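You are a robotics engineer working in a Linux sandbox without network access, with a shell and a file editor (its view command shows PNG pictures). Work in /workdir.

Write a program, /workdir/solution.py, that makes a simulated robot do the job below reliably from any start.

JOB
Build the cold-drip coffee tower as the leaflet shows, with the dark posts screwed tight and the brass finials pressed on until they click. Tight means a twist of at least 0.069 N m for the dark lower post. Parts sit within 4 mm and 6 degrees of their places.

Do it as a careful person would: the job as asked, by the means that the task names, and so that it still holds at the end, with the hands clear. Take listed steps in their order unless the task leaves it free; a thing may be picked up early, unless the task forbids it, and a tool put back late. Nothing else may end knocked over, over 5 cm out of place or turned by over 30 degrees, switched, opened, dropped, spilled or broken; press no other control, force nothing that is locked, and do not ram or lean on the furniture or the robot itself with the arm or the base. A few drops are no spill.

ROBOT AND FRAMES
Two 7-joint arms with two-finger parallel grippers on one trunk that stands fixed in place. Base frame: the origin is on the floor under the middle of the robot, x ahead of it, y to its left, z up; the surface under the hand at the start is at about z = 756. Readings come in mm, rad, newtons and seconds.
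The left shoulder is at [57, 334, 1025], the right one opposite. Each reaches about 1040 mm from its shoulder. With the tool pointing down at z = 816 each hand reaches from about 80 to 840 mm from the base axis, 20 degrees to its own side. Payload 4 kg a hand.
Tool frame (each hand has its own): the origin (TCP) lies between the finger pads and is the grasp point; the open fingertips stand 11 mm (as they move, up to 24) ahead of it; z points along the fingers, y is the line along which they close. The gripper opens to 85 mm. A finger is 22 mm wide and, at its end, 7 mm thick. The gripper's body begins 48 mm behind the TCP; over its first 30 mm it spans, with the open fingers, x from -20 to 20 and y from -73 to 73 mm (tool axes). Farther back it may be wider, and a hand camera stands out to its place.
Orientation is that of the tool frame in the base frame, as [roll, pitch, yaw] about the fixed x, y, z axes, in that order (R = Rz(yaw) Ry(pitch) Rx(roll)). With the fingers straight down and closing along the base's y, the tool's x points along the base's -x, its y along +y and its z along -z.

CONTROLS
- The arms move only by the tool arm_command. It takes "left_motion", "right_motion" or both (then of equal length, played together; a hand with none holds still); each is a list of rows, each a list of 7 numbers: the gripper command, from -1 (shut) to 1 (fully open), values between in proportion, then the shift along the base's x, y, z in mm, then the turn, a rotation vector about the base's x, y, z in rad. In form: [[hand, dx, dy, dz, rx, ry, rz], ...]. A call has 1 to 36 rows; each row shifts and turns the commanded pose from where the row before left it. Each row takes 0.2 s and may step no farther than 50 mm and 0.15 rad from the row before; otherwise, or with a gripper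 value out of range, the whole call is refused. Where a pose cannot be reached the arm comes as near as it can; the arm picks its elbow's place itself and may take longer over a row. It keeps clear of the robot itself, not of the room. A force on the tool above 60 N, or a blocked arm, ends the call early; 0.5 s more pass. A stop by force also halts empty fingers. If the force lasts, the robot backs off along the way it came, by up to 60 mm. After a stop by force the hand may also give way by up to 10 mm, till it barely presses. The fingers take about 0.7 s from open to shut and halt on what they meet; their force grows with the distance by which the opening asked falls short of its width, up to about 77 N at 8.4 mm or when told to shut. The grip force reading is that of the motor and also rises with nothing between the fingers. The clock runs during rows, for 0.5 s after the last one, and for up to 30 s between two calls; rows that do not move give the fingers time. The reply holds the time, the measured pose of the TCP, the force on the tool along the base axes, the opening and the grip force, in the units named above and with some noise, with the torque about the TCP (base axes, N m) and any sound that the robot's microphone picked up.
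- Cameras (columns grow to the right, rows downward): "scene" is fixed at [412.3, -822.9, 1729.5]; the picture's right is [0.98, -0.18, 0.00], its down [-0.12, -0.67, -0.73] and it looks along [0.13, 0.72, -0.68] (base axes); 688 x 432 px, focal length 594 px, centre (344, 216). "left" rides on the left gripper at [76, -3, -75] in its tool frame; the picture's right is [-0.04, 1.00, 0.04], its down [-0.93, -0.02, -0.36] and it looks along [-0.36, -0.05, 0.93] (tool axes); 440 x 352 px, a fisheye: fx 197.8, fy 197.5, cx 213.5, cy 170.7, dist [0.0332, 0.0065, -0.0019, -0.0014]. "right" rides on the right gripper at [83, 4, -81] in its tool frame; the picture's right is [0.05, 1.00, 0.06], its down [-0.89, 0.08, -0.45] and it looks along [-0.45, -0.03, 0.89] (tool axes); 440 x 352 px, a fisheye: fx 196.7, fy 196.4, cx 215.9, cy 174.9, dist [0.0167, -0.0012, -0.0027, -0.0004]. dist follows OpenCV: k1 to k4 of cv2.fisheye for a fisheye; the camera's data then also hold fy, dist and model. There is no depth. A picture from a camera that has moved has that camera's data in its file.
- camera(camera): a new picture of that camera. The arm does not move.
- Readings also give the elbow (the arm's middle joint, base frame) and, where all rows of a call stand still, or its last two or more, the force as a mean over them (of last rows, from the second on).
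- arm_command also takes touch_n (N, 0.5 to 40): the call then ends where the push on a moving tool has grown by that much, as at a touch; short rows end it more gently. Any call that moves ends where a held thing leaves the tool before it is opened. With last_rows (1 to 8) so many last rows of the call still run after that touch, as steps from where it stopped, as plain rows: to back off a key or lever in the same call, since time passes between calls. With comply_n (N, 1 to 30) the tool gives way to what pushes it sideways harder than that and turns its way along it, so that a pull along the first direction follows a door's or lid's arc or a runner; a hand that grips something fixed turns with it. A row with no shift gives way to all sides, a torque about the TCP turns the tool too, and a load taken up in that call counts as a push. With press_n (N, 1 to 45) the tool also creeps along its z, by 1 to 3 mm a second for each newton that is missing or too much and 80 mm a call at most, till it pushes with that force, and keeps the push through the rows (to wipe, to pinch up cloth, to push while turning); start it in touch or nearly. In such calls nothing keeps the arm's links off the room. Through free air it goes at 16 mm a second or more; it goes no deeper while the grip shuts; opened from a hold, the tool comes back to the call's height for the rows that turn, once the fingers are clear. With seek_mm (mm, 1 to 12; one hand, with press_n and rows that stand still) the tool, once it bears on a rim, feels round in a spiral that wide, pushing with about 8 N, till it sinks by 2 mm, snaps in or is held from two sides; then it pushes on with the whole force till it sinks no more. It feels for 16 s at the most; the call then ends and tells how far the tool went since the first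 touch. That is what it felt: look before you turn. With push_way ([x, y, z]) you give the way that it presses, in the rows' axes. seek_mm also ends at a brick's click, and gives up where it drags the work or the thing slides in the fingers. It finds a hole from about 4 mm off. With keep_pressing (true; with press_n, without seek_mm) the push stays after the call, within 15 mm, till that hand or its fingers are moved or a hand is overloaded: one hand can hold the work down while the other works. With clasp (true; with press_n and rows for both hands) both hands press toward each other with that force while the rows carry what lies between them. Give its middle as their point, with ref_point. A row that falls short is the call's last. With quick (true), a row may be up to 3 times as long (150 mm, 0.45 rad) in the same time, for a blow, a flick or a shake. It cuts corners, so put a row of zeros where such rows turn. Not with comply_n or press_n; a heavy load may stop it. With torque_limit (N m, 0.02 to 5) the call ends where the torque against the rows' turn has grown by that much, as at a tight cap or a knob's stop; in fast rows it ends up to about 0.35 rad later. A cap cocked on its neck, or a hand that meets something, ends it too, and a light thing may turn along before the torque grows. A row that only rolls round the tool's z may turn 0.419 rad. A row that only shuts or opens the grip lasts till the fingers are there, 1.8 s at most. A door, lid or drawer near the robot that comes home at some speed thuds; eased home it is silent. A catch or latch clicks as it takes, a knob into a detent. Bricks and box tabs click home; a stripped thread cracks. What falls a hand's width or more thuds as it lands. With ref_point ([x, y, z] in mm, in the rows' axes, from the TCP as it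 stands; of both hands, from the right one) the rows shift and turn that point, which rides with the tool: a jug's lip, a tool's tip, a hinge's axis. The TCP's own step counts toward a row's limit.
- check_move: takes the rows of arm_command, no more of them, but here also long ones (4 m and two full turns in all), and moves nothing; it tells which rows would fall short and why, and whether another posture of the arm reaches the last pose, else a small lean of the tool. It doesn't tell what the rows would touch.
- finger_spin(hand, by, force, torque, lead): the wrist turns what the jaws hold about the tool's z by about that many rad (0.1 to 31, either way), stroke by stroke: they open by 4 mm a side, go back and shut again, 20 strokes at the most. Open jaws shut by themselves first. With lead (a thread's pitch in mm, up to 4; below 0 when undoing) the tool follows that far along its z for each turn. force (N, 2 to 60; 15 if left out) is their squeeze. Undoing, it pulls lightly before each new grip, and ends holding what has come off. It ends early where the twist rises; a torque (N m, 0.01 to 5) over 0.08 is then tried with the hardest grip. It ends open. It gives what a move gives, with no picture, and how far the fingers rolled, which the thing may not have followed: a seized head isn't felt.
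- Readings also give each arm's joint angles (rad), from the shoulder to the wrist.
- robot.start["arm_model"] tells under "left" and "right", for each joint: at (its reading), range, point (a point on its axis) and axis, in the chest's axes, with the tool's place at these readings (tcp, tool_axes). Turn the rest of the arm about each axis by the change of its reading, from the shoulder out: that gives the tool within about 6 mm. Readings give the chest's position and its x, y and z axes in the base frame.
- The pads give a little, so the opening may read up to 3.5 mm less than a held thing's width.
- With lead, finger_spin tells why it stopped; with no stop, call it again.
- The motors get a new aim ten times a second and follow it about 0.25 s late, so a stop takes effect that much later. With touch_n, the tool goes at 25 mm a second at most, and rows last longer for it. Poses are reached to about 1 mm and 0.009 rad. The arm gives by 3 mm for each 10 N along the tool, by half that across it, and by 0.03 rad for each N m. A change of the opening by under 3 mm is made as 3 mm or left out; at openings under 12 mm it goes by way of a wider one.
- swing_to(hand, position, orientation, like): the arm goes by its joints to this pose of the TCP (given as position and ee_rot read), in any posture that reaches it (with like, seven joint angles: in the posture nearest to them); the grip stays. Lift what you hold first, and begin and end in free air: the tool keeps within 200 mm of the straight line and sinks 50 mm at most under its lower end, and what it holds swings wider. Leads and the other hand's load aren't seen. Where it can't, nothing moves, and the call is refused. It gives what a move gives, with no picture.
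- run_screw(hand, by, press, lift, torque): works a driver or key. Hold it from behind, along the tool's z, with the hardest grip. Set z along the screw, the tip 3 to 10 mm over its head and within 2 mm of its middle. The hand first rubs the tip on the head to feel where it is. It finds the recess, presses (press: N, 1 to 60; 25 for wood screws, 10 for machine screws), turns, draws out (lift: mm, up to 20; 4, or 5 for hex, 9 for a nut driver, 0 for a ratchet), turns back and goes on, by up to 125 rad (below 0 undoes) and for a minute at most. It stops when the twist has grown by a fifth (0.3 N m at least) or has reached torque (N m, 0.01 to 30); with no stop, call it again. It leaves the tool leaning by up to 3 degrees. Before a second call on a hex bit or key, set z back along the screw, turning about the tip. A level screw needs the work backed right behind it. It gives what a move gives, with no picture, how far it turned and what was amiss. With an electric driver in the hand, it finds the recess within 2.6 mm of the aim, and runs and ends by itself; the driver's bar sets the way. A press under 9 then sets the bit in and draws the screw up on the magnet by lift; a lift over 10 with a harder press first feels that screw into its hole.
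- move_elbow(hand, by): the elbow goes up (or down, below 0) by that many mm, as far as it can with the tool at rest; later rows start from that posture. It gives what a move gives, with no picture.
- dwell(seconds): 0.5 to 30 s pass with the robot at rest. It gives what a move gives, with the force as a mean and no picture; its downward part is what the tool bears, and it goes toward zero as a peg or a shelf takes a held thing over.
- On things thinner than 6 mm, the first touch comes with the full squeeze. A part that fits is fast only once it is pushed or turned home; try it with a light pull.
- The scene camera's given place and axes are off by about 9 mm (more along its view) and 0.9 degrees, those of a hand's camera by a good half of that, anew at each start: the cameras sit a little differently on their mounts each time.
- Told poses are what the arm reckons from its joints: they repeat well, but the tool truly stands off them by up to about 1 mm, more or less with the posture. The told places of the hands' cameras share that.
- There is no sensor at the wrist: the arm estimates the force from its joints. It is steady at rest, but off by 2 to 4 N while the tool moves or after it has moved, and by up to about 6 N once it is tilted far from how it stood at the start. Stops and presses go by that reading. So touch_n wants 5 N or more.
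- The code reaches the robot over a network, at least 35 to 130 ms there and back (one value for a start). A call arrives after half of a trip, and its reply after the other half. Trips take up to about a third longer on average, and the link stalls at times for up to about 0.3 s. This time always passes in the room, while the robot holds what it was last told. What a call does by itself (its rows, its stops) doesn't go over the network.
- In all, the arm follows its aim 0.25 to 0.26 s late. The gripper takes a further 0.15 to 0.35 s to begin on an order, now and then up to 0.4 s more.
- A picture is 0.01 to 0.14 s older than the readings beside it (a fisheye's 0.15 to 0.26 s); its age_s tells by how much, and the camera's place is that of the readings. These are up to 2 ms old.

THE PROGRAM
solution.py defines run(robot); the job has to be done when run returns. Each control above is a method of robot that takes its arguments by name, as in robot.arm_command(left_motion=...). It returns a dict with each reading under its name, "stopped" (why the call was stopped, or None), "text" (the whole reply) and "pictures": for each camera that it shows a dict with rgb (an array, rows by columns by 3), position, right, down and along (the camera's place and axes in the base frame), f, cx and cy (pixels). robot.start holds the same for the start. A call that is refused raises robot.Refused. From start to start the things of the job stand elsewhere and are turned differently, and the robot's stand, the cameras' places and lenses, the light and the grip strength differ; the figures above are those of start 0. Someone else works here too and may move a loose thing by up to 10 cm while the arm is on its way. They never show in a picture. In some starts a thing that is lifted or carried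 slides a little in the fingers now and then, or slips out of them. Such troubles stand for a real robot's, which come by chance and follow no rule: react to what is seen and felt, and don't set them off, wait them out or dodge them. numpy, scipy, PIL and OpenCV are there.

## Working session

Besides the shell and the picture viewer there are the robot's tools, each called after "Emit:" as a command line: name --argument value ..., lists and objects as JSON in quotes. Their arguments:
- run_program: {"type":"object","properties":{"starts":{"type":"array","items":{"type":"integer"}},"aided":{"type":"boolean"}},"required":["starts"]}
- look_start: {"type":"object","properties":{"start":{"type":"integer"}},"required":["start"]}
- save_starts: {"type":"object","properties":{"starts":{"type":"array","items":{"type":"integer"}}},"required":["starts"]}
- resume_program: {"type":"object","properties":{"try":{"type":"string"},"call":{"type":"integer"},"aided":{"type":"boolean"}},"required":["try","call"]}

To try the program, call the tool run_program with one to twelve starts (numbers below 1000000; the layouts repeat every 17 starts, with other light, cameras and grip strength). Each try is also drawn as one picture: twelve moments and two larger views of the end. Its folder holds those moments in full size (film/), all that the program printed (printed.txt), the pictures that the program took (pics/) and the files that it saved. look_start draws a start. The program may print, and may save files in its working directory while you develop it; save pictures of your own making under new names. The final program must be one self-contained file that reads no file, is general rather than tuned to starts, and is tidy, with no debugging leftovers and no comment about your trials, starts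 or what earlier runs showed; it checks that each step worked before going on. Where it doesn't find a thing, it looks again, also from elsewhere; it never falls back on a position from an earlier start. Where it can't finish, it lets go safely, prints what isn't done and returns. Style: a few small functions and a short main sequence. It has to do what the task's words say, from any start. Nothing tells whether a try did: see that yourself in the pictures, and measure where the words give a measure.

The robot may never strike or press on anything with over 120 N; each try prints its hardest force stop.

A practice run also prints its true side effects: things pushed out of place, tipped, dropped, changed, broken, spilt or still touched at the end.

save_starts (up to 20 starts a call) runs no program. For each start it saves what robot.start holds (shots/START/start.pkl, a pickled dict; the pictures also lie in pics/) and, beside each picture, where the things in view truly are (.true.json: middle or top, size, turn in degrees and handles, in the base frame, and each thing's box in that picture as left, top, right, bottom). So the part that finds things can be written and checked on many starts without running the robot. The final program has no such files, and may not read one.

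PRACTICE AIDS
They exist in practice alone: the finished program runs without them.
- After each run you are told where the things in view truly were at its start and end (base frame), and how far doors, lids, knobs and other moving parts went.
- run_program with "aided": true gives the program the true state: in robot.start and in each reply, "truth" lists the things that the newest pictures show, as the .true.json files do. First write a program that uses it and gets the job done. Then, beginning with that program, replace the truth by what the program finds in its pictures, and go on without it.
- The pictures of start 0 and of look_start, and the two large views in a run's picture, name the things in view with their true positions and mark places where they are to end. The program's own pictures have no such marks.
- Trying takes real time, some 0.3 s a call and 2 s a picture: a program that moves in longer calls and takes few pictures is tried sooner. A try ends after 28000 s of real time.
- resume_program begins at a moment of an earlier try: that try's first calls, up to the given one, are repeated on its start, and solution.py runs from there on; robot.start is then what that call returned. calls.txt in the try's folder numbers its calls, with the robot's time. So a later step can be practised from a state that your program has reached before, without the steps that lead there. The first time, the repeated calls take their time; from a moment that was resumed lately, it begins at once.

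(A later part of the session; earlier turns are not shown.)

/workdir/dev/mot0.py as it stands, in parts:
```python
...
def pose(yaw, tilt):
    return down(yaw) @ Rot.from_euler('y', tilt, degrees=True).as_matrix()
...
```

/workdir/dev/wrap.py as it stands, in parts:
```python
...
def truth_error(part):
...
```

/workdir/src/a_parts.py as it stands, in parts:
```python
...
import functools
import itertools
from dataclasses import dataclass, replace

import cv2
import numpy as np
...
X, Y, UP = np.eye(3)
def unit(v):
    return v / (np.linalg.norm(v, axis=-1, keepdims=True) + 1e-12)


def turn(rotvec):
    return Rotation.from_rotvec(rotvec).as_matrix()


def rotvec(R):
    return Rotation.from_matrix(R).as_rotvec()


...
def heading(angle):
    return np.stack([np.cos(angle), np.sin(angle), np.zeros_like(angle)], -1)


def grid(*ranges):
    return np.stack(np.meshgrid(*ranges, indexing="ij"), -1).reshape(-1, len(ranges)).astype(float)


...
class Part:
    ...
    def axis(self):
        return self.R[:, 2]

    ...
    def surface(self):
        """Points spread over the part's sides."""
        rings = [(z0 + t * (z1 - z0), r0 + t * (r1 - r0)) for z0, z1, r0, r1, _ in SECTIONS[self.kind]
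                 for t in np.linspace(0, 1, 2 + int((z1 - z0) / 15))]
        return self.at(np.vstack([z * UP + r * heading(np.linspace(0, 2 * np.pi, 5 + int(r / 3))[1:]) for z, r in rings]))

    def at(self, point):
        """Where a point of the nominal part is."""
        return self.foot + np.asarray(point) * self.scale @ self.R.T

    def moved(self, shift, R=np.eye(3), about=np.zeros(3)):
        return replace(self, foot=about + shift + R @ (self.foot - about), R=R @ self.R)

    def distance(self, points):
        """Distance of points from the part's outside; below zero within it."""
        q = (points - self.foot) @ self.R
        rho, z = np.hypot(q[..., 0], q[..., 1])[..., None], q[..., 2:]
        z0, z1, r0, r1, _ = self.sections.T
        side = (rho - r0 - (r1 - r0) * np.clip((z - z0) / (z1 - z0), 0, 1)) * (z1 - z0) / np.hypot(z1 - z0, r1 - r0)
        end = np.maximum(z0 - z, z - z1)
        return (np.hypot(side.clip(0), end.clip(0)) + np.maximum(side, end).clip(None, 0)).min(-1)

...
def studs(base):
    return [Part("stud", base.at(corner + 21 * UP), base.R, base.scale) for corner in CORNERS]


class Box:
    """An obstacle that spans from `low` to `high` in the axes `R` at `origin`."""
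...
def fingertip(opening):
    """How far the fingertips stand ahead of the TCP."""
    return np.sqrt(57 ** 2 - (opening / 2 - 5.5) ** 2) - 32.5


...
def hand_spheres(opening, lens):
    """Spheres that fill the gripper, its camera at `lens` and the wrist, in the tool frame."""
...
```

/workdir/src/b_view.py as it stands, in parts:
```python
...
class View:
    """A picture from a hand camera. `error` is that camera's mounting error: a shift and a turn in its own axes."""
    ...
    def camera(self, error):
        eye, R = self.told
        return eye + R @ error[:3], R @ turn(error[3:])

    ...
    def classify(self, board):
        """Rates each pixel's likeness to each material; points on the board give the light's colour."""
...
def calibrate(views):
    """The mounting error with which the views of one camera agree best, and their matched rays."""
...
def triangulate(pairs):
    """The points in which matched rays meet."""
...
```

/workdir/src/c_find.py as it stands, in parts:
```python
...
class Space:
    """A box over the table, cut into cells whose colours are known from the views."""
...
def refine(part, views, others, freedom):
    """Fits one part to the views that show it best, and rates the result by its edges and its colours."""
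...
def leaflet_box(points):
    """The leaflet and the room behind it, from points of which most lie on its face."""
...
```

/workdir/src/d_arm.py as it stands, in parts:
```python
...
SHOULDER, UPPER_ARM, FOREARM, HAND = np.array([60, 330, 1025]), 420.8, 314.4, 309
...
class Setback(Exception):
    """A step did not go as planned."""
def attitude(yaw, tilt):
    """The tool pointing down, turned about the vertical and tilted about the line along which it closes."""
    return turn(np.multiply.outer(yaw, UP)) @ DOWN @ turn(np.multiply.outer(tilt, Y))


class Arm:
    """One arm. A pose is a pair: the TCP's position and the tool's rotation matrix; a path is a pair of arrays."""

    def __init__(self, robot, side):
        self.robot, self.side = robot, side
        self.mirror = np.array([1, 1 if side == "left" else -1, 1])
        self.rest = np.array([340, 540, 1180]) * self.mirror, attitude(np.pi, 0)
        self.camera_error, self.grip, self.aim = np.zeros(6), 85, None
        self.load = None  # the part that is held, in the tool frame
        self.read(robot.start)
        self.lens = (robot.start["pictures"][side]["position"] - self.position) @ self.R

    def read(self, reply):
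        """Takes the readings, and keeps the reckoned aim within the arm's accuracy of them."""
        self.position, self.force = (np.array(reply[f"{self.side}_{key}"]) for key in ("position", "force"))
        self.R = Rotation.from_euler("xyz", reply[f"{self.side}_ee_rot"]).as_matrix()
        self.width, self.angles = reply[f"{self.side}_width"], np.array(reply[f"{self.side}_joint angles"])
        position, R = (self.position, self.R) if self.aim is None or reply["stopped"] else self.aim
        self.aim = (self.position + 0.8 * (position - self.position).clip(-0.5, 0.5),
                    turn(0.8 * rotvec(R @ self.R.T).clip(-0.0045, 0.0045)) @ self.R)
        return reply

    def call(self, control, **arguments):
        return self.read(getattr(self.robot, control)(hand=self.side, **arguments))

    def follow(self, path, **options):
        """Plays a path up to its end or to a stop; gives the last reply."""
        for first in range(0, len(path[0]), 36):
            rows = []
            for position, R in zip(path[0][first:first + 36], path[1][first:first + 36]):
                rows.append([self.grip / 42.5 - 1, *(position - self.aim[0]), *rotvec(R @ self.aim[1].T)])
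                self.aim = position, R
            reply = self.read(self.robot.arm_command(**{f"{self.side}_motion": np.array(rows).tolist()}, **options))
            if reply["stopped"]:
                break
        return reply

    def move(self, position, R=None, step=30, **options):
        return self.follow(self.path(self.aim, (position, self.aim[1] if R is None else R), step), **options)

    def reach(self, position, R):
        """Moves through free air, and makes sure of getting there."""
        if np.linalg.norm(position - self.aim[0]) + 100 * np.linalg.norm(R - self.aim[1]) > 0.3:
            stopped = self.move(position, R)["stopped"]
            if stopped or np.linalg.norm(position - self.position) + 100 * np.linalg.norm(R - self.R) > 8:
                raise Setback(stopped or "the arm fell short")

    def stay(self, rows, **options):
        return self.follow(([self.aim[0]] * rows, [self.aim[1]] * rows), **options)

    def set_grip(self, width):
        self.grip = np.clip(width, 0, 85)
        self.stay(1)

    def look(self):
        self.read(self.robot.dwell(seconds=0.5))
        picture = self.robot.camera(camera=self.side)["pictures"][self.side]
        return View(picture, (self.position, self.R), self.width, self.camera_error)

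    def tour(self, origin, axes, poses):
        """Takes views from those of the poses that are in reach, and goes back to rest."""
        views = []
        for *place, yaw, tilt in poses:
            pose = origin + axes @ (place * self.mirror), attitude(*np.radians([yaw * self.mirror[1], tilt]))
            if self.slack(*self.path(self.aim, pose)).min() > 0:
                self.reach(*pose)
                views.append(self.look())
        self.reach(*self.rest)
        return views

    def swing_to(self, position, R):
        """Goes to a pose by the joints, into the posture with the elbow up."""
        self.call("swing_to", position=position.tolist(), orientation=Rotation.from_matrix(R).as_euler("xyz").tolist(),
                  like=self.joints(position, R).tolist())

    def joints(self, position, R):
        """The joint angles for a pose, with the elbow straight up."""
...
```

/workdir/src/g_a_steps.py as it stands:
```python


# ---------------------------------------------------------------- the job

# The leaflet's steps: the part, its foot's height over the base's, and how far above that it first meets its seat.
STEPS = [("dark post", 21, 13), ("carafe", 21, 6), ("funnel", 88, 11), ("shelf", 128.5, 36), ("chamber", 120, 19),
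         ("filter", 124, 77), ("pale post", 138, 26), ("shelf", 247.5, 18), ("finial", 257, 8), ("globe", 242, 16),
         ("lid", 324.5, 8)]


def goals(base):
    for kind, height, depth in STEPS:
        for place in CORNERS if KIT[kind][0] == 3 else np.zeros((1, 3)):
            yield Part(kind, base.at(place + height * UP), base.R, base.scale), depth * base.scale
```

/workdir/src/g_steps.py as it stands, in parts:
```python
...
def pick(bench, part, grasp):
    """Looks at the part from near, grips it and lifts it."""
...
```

View /workdir/dev/a.png

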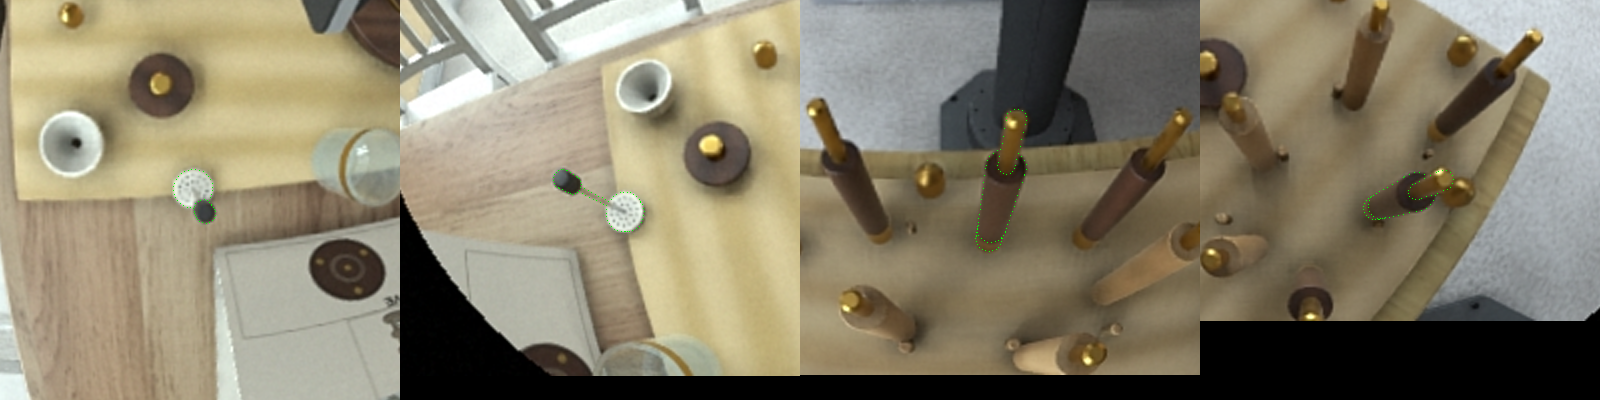

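```bash
cd /workdir && mkdir -p old && cp -r src old/src_011 && python - <<'E'
import re
def sub(f,a,b):
    s=open(f).read(); assert s.count(a)==1,(f,a,s.count(a)); open(f,'w').write(s.replace(a,b))
f='src/d_arm.py'
s=open(f).read()
a=s.index('class Arm:'); b=s.index('    def tour(')
s=s[:a]+'''class Arm:
    """One arm. A pose is a pair: the TCP's position and the tool's rotation matrix; a path is a pair of arrays."""

    def __init__(self, robot, side):
        self.robot, self.side = robot, side
        self.mirror = np.array([1, 1 if side == "left" else -1, 1])
        self.rest = np.array([340, 540, 1180]) * self.mirror, attitude(np.pi, 0)
        self.camera_error, self.grip, self.aim, self.snaps = np.zeros(6), 85, None, 0
        self.load = None  # the part that is held, in the tool frame
        self.read(robot.start)
        self.lens = (robot.start["pictures"][side]["position"] - self.position) @ self.R

    def read(self, reply):
        """Takes the readings, and keeps the reckoned aim within the arm's accuracy of them."""
        self.position, self.angles = (np.array(reply[f"{self.side}_{key}"]) for key in ("position", "joint angles"))
        self.R = Rotation.from_euler("xyz", reply[f"{self.side}_ee_rot"]).as_matrix()
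        self.width = reply[f"{self.side}_width"]
        self.snaps += bool(re.search("heard.*(snap|click)", reply["text"]))
        position, R = (self.position, self.R) if self.aim is None or reply["stopped"] else self.aim
        self.aim = (self.position + 0.8 * (position - self.position).clip(-0.5, 0.5),
                    turn(0.8 * rotvec(R @ self.R.T).clip(-0.0045, 0.0045)) @ self.R)

    def call(self, control, **arguments):
        """Uses one of the robot's controls; gives why it was stopped, if it was."""
        try:
            reply = getattr(self.robot, control)(**arguments)
        except self.robot.Refused as refusal:
            self.aim = self.position, self.R
            raise Setback(f"{control} was refused: {refusal}") from refusal
        self.read(reply)
        return reply["stopped"] or ""

    def follow(self, poses, **options):
        """Goes through poses, one in each row, up to their end or to a stop."""
        for first in range(0, len(poses), 36):
            rows = []
            for position, R in poses[first:first + 36]:
                rows.append([self.grip / 42.5 - 1, *(position - self.aim[0]), *rotvec(R @ self.aim[1].T)])
                self.aim = position, R
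            stopped = self.call("arm_command", **{f"{self.side}_motion": np.array(rows).tolist()}, **options)
            if stopped:
                break
        return stopped

    def move(self, position, step, **options):
        return self.follow(list(zip(*self.path(self.aim, (position, self.aim[1]), step))), **options)

    def reach(self, *poses):
        """Moves through free air from pose to pose, and makes sure of coming to rest at the last."""
        rows = []
        for start, end in zip((self.aim, *poses), poses):
            if gap_between(start, end) > 0.3:
                rows += [*zip(*self.path(start, end)), end]
        stopped = rows and self.follow(rows + rows[-1:])
        if stopped or gap_between((self.position, self.R), poses[-1]) > 8:
            raise Setback(stopped or "the arm fell short")

    def push(self, rows, force, **options):
        return self.follow([self.aim] * rows, press_n=force, push_way=[0, 0, -1], **options)

    def set_grip(self, width):
        self.grip = np.clip(width, 0, 85)
        self.follow([self.aim])

    def look(self):
        picture = self.robot.camera(camera=self.side)["pictures"][self.side]
        return View(picture, (self.position, self.R), self.width, self.camera_error)

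'''+s[b:]
s=s.replace('''                self.reach(*pose)
                views.append(self.look())
        self.reach(*self.rest)''','''                self.reach(pose)
                views.append(self.look())
        self.reach(self.rest)''')
s=s.replace('''        self.call("swing_to", position=position.tolist(), orientation=Rotation.from_matrix(R).as_euler("xyz").tolist(),
                  like=self.joints(position, R).tolist())''','''        self.call("swing_to", hand=self.side, position=position.tolist(), like=self.joints(position, R).tolist(),
                  orientation=Rotation.from_matrix(R).as_euler("xyz").tolist())

    def raise_elbow(self):
        if abs(self.angles[2]) > 0.5:
            with suppress(Setback):
                self.call("move_elbow", hand=self.side, by=150)''')
s=s.replace('''class Arm:''','''def gap_between(pose, other):
    return np.linalg.norm(pose[0] - other[0]) + 100 * np.linalg.norm(pose[1] - other[1])


class Arm:''')
open(f,'w').write(s)
sub('src/a_parts.py','import itertools\n','import itertools\nimport re\nfrom contextlib import suppress\n')
sub('src/a_parts.py','''    def distance(self, points):
        """Distance of points from the part's outside''','''    def flipped(self):
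        return self.moved(0, turn(np.pi * self.R[:, 0]), self.middle)

    def shift_to(self, other):
        """How far the part's surface moves at the most on going to another pose."""
        return np.linalg.norm(other.surface() - self.surface(), axis=1).max()

    def distance(self, points):
        """Distance of points from the part's outside''')
E
cat > src/e_bench.py <<'E'


# ---------------------------------------------------------------- the bench

# How many there are of each loose part, and how far from upright it can come to rest.
KIT = {"shelf": (2, 0.5), "globe": (1, 2.1), "carafe": (1, 2.1), "chamber": (1, 2.1), "dark post": (3, 2),
       "lid": (1, np.pi), "funnel": (1, np.pi), "pale post": (3, 2), "filter": (1, 2), "finial": (3, 1.9)}
# The corners of the kit's board, from the middle of the base.
BOARD = np.array([(-123, -363, -50), (195, 412, 0)])

# Poses of the left hand (x, y, z, yaw and tilt in degrees) for a first look at the table; the right one mirrors them.
OVERVIEW = [(540, 220, 1000, 260, -30), (500, 180, 1000, 180, -15), (620, 120, 1000, 170, 35),
            (560, 140, 1000, 90, 25), (520, 80, 1000, 90, -30), (500, 100, 1000, 20, -35)]
# Likewise for a look at the parts beside the base, in the base's axes.
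SIDE_VIEWS = [(-20, 270, 230, 50, -10), (0, 200, 230, 110, 0), (80, 250, 230, 180, 25), (20, 300, 240, 260, 0)]


def clearance(spheres, positions, Rs, obstacles, floor):
    """For each pose, the least gap between spheres in the tool frame and the obstacles or the floor."""
    centres = positions[:, None] + spheres[:, :3] @ Rs.transpose(0, 2, 1)
    gaps = np.minimum(centres[..., 2] - floor, 100)
    for obstacle in obstacles:
        near = ((centres - obstacle.middle) ** 2).sum(-1) < (obstacle.bulk + spheres[:, 3] + 30) ** 2
        if near.any():
            gaps[near] = np.minimum(gaps[near], obstacle.distance(centres[near]))
    return (gaps - spheres[:, 3]).min(1)


def across(one, other):
    """The level distance between two points."""
    return np.linalg.norm((one - other)[..., :2], axis=-1)


class Bench:
    """The two arms, and what is known of the things on the table."""

    def __init__(self, robot):
        self.arms = [Arm(robot, side) for side in ("left", "right")]  # the one that worked last comes first
        self.home = None  # the base as it stood at first; the board goes by it
        self.table = None
        self.fixed, self.built, self.loose = [], [], []
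        self.risers = []  # where the board is not flat
        self.grasps = []  # those tried for the present step

    @property
    def parts(self):
        return self.built + self.loose

    @property
    def summit(self):
        """The point on the tower's axis that is level with its top."""
        return np.r_[self.built[0].foot[:2], max(part.highest for part in self.built)]

    def besides(self, *parts):
        return [other for other in self.parts if other not in parts]

    def missing(self, kind):
        return KIT[kind][0] - sum(part.kind == kind for part in self.parts)

    # Moving about

    def body(self, arm):
        hand = hand_spheres(max(arm.width, arm.grip), arm.lens)
        return np.vstack([hand, np.pad(arm.load.surface(), ((0, 0), (0, 1)))]) if arm.load else hand

    def hover(self, spheres, position, R, *ignored):
        """The lowest pose straight above a given one that is clear of the tower and of any part on the board."""
        positions = position + np.outer(np.arange(0, 400, 5), UP)
        gaps = clearance(spheres, positions, R[None], self.fixed + self.besides(*ignored), self.home.at(143 * UP)[2])
        return positions[np.argmax(np.minimum.accumulate(gaps[::-1])[::-1] > 18)], R

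    def route(self, arm, position, R):
        """Poses that lead up, across and down to a pose, round what is in the way."""
        spheres = self.body(arm)
        start, end = self.hover(spheres, *arm.aim), self.hover(spheres, position, R)
        positions, Rs = arm.path(start, end)
        detours = sorted(grid([0, -90, -180], [0], [0, 50, 100, 160]), key=np.linalg.norm)
        for detour, share in itertools.product(detours, (0.5, 0.2, 0.8)):
            via = positions[int(share * len(Rs))] + detour, Rs[int(share * len(Rs))]
            path = [np.concatenate(halves) for halves in zip(arm.path(start, via), arm.path(via, end))]
            if (arm.slack(*path).min() > min(arm.slack(*start), arm.slack(*end), 0) - 0.1
                    and clearance(spheres, *path, self.fixed + self.parts, 0).min() > 14):
                return [start, via, end, (position, R)] if detour.any() else [start, end, (position, R)]
        raise Setback("there is no free way for the arm")

    def travel(self, arm, position, R):
        """Takes a hand to a pose, with the other arm out of the way."""
        if arm is not self.arms[0]:
            self.travel(self.arms[0], *self.arms[0].rest)
            self.arms.reverse()
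        arm.reach(*self.route(arm, position, R))

    def rise(self, arm):
        """Takes a hand straight up from among the things, slowly at first."""
        top = self.hover(self.body(arm), *arm.aim)
        near = arm.aim[0] + min(top[0][2] - arm.aim[0][2], 25) * UP, arm.aim[1]
        stopped = arm.follow([*zip(*arm.path(arm.aim, near, 5)), *zip(*arm.path(near, top))])
        if stopped and arm.load:
            raise Setback(stopped)
        if not arm.load:
            arm.raise_elbow()

    # Looking

    def look(self, arm):
        view = arm.look()
        view.classify(self.home.at(grid(*np.linspace(*BOARD, 30)[1:-1, :2].T, [0])))
        return view

    def look_round(self, point, arm):
        """Three views of a point, between which a hand above it rolls; the given arm takes them if it can."""
        for arm, lean in itertools.product([arm, *self.arms], (0, 0.15, 0.3, 0.45, 0.6)):
            away = unit((point - SHOULDER * arm.mirror) * [1, 1, 0])
            Rs = turn(lean * np.cross(away, UP)) @ attitude(np.arctan2(-away[1], -away[0]) + np.linspace(-2, 2, 9), 0)
            start = point - Rs[0, :, 2] * max(self.home.at(170 * UP)[2] - point[2], 45) / np.cos(lean)
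            position = np.max([self.hover(self.body(arm), start, R)[0] for R in Rs], 0)
            if arm.slack(position, Rs).min() > 0.05:
                Rs, views = min(Rs[::4], Rs[::-4], key=lambda Rs: len(arm.path(arm.aim, (arm.aim[0], Rs[0]))[0])), []
                for R in Rs:
                    self.travel(arm, position, R)
                    views.append(self.look(arm))
                return views
        raise Setback("no hand can look there")

    def survey(self):
        """Calibrates the cameras and finds the base, the table, the leaflet and the loose parts."""
        views = {arm: [] for arm in self.arms}
        for arm in self.arms:
            arm.reach(((arm.position + arm.rest[0]) / 2 * [1, 1, 0] + 1150 * UP, arm.R))
            arm.swing_to(*arm.rest)
        origin, R = np.zeros(3), np.eye(3)
        for poses in (OVERVIEW, SIDE_VIEWS):
            pairs = []
            for arm in self.arms:
                views[arm] += arm.tour(origin, R, poses)
                arm.camera_error, matched = calibrate(views[arm])
                pairs += matched
            every_view = sum(views.values(), [])
            self.home = find_base(every_view)
            origin, R = self.home.foot, self.home.R
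        points = triangulate(pairs)
        u, v, z = ((points - origin) @ R).T
        self.table = origin[2] + np.median(z[(np.hypot(u, v) < 500) & (abs(z + 12) < 7)])
        self.fixed = [Box(origin, R, *BOARD * self.home.scale),
                      leaflet_box(points[(np.hypot(u, v) < 600) & (u > 150) & (abs(z - 185) < 165)])]
        self.built, self.loose = [self.home, *studs(self.home)], []
        self.search(every_view, origin + 40 * X, (340, 500))
        self.risers = [part.foot for part in self.loose if part.kind == "shelf"]

    def follow_tower(self, arm):
        """Looks where the tower stands now, as it slides easily; gives the views."""
        views = self.look_round(self.summit, arm)
        built, support = fit(self.built, views, self.loose, SLIDING, 5)
        log("tower", built[0].foot - self.built[0].foot, np.degrees(rotvec(built[0].R @ self.built[0].R.T))[2], support, truth_error(built[0]))  #DBG
        if support < 0.25:
            old, new = self.built[0], find_base(views)
            built = [part.moved(new.foot - old.foot, new.R @ old.R.T, old.foot) for part in self.built]
        self.built = built
        return views

    def revisit(self, point, arm):
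        """Looks from near at the loose parts round a point, and there for those that are missing."""
        low, high = BOARD * self.home.scale * 0.85
        above_board = self.home.foot + self.home.R @ np.clip((point - self.home.foot) @ self.home.R, low, high)
        views = self.look_round(np.r_[above_board[:2], point[2]], arm)
        for part in [part for part in self.loose if across(part.middle, point) < 130]:
            guesses, freedom = ([part], SLIDING) if part.upright else ([part, part.flipped()], FREE)
            seen, score = max((refine(guess, views, self.besides(part), freedom) for guess in guesses), key=rating)
            log("  revisit", part.kind, seen.foot - part.foot, score, truth_error(seen), quiet=score > 0.4 and part.upright)  #DBG
            self.loose.remove(part)
            if score > 0.3:
                self.loose.append(seen)
        self.search(views, point, (170, 170))

    def hunt(self, point, wanted):
        """Goes over the table, from a point outward, until so many loose parts are known."""
        for place in sorted(self.home.at(grid([-60, 150], [-300, -140, 150, 330], [0])), key=lambda p: across(p, point)):
            if len(self.loose) < wanted:
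                self.revisit(place, min(self.arms, key=lambda arm: across(arm.rest[0], place)))

    def search(self, views, centre, half):
        """Searches a rectangle of the table for the parts that are missing: first standing, then in any pose."""
        if not any(map(self.missing, KIT)):
            return
        space = Space(views, [*centre[:2] - half, self.table - 2], [*centre[:2] + half, self.summit[2] + 125])
        levels = [self.table, self.home.foot[2], self.home.at(11.3 * UP)[2]]
        levels += [part.highest for part in self.built if part.kind in ("base", "shelf")]
        for kind in filter(self.missing, KIT):
            self.take_best(self.candidates(space, kind, levels, UP[None]), 0.55)
        for kind in filter(self.missing, KIT):
            z = np.arange(1, np.cos(KIT[kind][1]), -1 / 120)
            axes = heading(2.39996 * np.arange(len(z))) * np.sqrt(1 - z * z)[:, None] + np.outer(z, UP)
            tilted = [(part, score - 0.07) for part, score in self.candidates(space, kind, levels, axes)
                      if part.axis[2] > z[-1] - 0.1]
            self.take_best(tilted + self.candidates(space, kind, levels, UP[None]), 0.36)

    def candidates(self, space, kind, levels, axes):
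        count = self.missing(kind) * (5 if len(axes) == 1 else 20)
        guesses = space.guesses(kind, self.home.scale, levels, axes, self.fixed[1:] + self.parts)
        return [refine(guess, space.views, self.parts, SLIDING if len(axes) == 1 else FREE)
                for guess in itertools.islice(guesses, count)]

    def take_best(self, candidates, least):
        """Accepts the best of the candidates that neither float nor lie within other parts."""
        for part, score in sorted(candidates, key=rating, reverse=True):
            if score > least and self.missing(part.kind):
                outer, inner = (min(other.distance(points).min() for other in self.parts)
                                for points in (part.surface(), 0.7 * part.surface() + 0.3 * part.middle))
                if inner > -1 and (outer < 5 or part.lowest < self.home.foot[2] + 16):
                    log("  found", part.kind, part.middle, np.degrees(np.arccos(min(1, part.axis[2]))), score, truth_error(part), quiet=score > 0.55 and part.upright and len(self.built) == 4)  #DBG
                    self.loose.append(part)


def rating(candidate):
    return candidate[1]


def least_turn(R):
    """The smallest turn about the vertical that does to the tower's three corners what R does."""
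    return turn(((rotvec(R)[2] + np.pi / 3) % (2 * np.pi / 3) - np.pi / 3) * UP)


def find_base(views):
    """The base, with the kit's size and with its x axis pointing away from the robot."""
    for view in views:
        view.classify(grid(np.arange(450, 720, 15), np.arange(-300, 350, 15), [765]))
    space = Space(views, (250, -450, 740), (850, 450, 820))
    guesses = itertools.islice(space.guesses("base", 1.02, [755, 770], UP[None], []), 6)
    base, score = max((refine(guess, views, [], SIZING) for guess in guesses), key=rating, default=(None, 0))
    if score < 0.45:
        raise Setback("the base was not found")
    return replace(base, R=least_turn(base.R))
E
cat > src/f_work.py <<'E'


# ---------------------------------------------------------------- choosing a grasp

# Where the pads may go on a part: height over its foot, distance from its axis, the width between them, and a cost.
GRIPS = {
    "dark post": [(97, 0, 16.4, 0)], "pale post": [(97, 0, 16.4, 0)], "funnel": [(18, 0, 50.5, 0)],
    "carafe": [(70, 0, 43.7, 0)], "chamber": [(68, 0, 54.7, 0)], "globe": [(81, 0, 49.7, 0)],
    "lid": [(21, 0, 16.4, 0)], "filter": [(85, 0, 12.9, 0)], "finial": [(9.5, 0, 19.4, 0), (13.5, 0, 19.4, 2.5)],
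    "shelf": [(4.6, 47.6, 58.5, 0), (4.6, -47.6, 58.5, 0)],
}
# Where on the pads that place may lie, in the tool frame, and what that costs.
SEATS = [((0, 0, 8), 0), ((0, 0, 14), 0.05), ((0, 0, 18), 0.2), ((-4, 0, 19.5), 0.35), ((0, 0, 21.5), 0.9)]
ROLLS = np.radians(np.arange(0, 360, 10))


@dataclass
class Grasp:
    """A way to take a part to a goal; `pick` and `put` are the tool's poses at both."""
    arm: Arm
    width: float
    part: Part
    pick: tuple
    goal: Part
    put: tuple
    cost: float


def opening_for(width):
    return min(width + 13, 85)


@functools.cache
def holds(kind, scale, upright):
    """Ways to hold a part: their cost, the width, and the tool's pose in the part's frame for each roll round it."""
    tilts = [0, 12, 24, -12] if kind == "shelf" else [0, 15, 30, 45, -15, -30] + [60, 75, 90, -45, -60] * (not upright)
    found, part = [], Part(kind, np.zeros(3), np.eye(3), scale)
    for (height, offset, width, extra), (seat, cost), tilt in itertools.product(GRIPS[kind], SEATS, tilts):
        Rs = attitude(ROLLS, np.radians(tilt))
        positions = (height * UP + offset * Rs[:, :, 1]) * scale - Rs @ seat
        shut, wide = (clearance(hand_spheres(opening, np.array([80, 0, -78])), positions[:1], Rs[:1], [part], -200)[0]
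                      for opening in (width * scale, opening_for(width * scale)))
        if seat[2] < fingertip(width) - 2.5 and (kind == "shelf" or shut > -1 and wide > 1.2):
            from_hole = (1 - np.cos(3 * np.arctan2(offset * Rs[:, 1, 1], offset * Rs[:, 0, 1]))) * (kind == "shelf")
            cramp = 3 * np.exp((5 - 6 * wide) / 3.5) * (kind != "shelf")
            found.append((extra + cost + abs(tilt - 3) / 70 + cramp + 0.1 * from_hole, width * scale, positions, Rs))
    return found


def hand_cost(arm, part, others, width, positions, Rs, lift=0):
    """How cramped the hand is at a part, and the arm there and `lift` above; infinite where they can't be."""
    cost, slack = np.full(len(Rs), np.inf), np.minimum(arm.slack(positions, Rs), arm.slack(positions + lift * UP, Rs))
    shut = hand_spheres(width, arm.lens)
    spheres = np.vstack([hand_spheres(opening_for(width), arm.lens), shut[shut[:, 3] < 4]])
    room = 3 * clearance(spheres, positions, Rs, [], part.lowest - (9 if part.kind == "shelf" else 0)) - 3.5
    able = (slack > 0.03) & (room > 1.5)
    if able.any():
        room = np.minimum(room[able], clearance(spheres, positions[able], Rs[able], others, 0))
        cost[able] = np.where(room > 1.5, 3 * np.exp(-room / 3.5), np.inf) + 1.5 * np.exp(-slack[able] / 0.12)
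    return cost


def grasp_options(bench, arm, hold, parts, goals):
    """The best pairs of poses in which an arm can, with one hold, pick one of the parts up and put it at a goal."""
    cost, width, positions, Rs = hold
    poses, costs = {}, {}
    for place in parts + goals:
        poses[place] = place.foot + positions @ place.R.T, place.R @ Rs
        others = bench.fixed + bench.besides(*([place] if place in parts else parts))
        top = max(bench.home.at(143 * UP)[2], bench.summit[2] * (across(place.foot, bench.summit) < 100))
        costs[place] = hand_cost(arm, place, others, width, *poses[place], top + 23 - place.lowest)
    for part, goal in itertools.product(parts, goals):
        tried = sum(1.5 * (poses[part][1][:, :, 1] @ grasp.pick[1][:, 1]) ** 6
                    for grasp in bench.grasps if across(grasp.part.middle, part.middle) < 15)
        total = (costs[part] + cost + tried)[:, None] + costs[goal]
        if part.kind == "shelf":
            total[np.cos(3 * (ROLLS[:, None] - ROLLS)) < 0.99] = np.inf
        best = (total < np.inf) & ((total == total.min(0)) | (total == total.min(1, keepdims=True)))
        for i, j in zip(*np.nonzero(best)):
            yield Grasp(arm, width, part, (poses[part][0][i], poses[part][1][i]),
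                        goal, (poses[goal][0][j], poses[goal][1][j]), total[i, j])


def approach_cost(bench, grasp, place, position, R):
    """How much more cramped the hand is on its way down to a pose than it is there."""
    load = np.pad((place.surface() - position) @ R, ((0, 0), (0, 1)))
    top = bench.hover(np.vstack([hand_spheres(85, grasp.arm.lens), load]), position, R, grasp.part)
    way = grasp.arm.path(top, (position, R), step=7)
    costs = hand_cost(grasp.arm, place, bench.fixed + bench.besides(grasp.part), grasp.width, *way)
    return costs.max() - costs[-1] if costs.max() < np.inf else np.inf


def plan_grasp(bench, parts, goals):
    """The best way for one hand to take one of the parts to one of the goals; None if there is none."""
    ways = holds(parts[0].kind, bench.home.scale, all(part.upright for part in parts))
    options = [grasp for arm in bench.arms for hold in ways for grasp in grasp_options(bench, arm, hold, parts, goals)]
    best = None
    for grasp in sorted(options, key=lambda option: option.cost)[:800]:
        if best and best.cost < grasp.cost + 0.15:
            break
        grasp.cost += approach_cost(bench, grasp, grasp.part, *grasp.pick)
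        grasp.cost += approach_cost(bench, grasp, grasp.goal, *grasp.put)
        if grasp.cost < (best.cost if best else np.inf):
            best = grasp
    return best
E
rm src/g_a_steps.py
```

```text
(no output)
```

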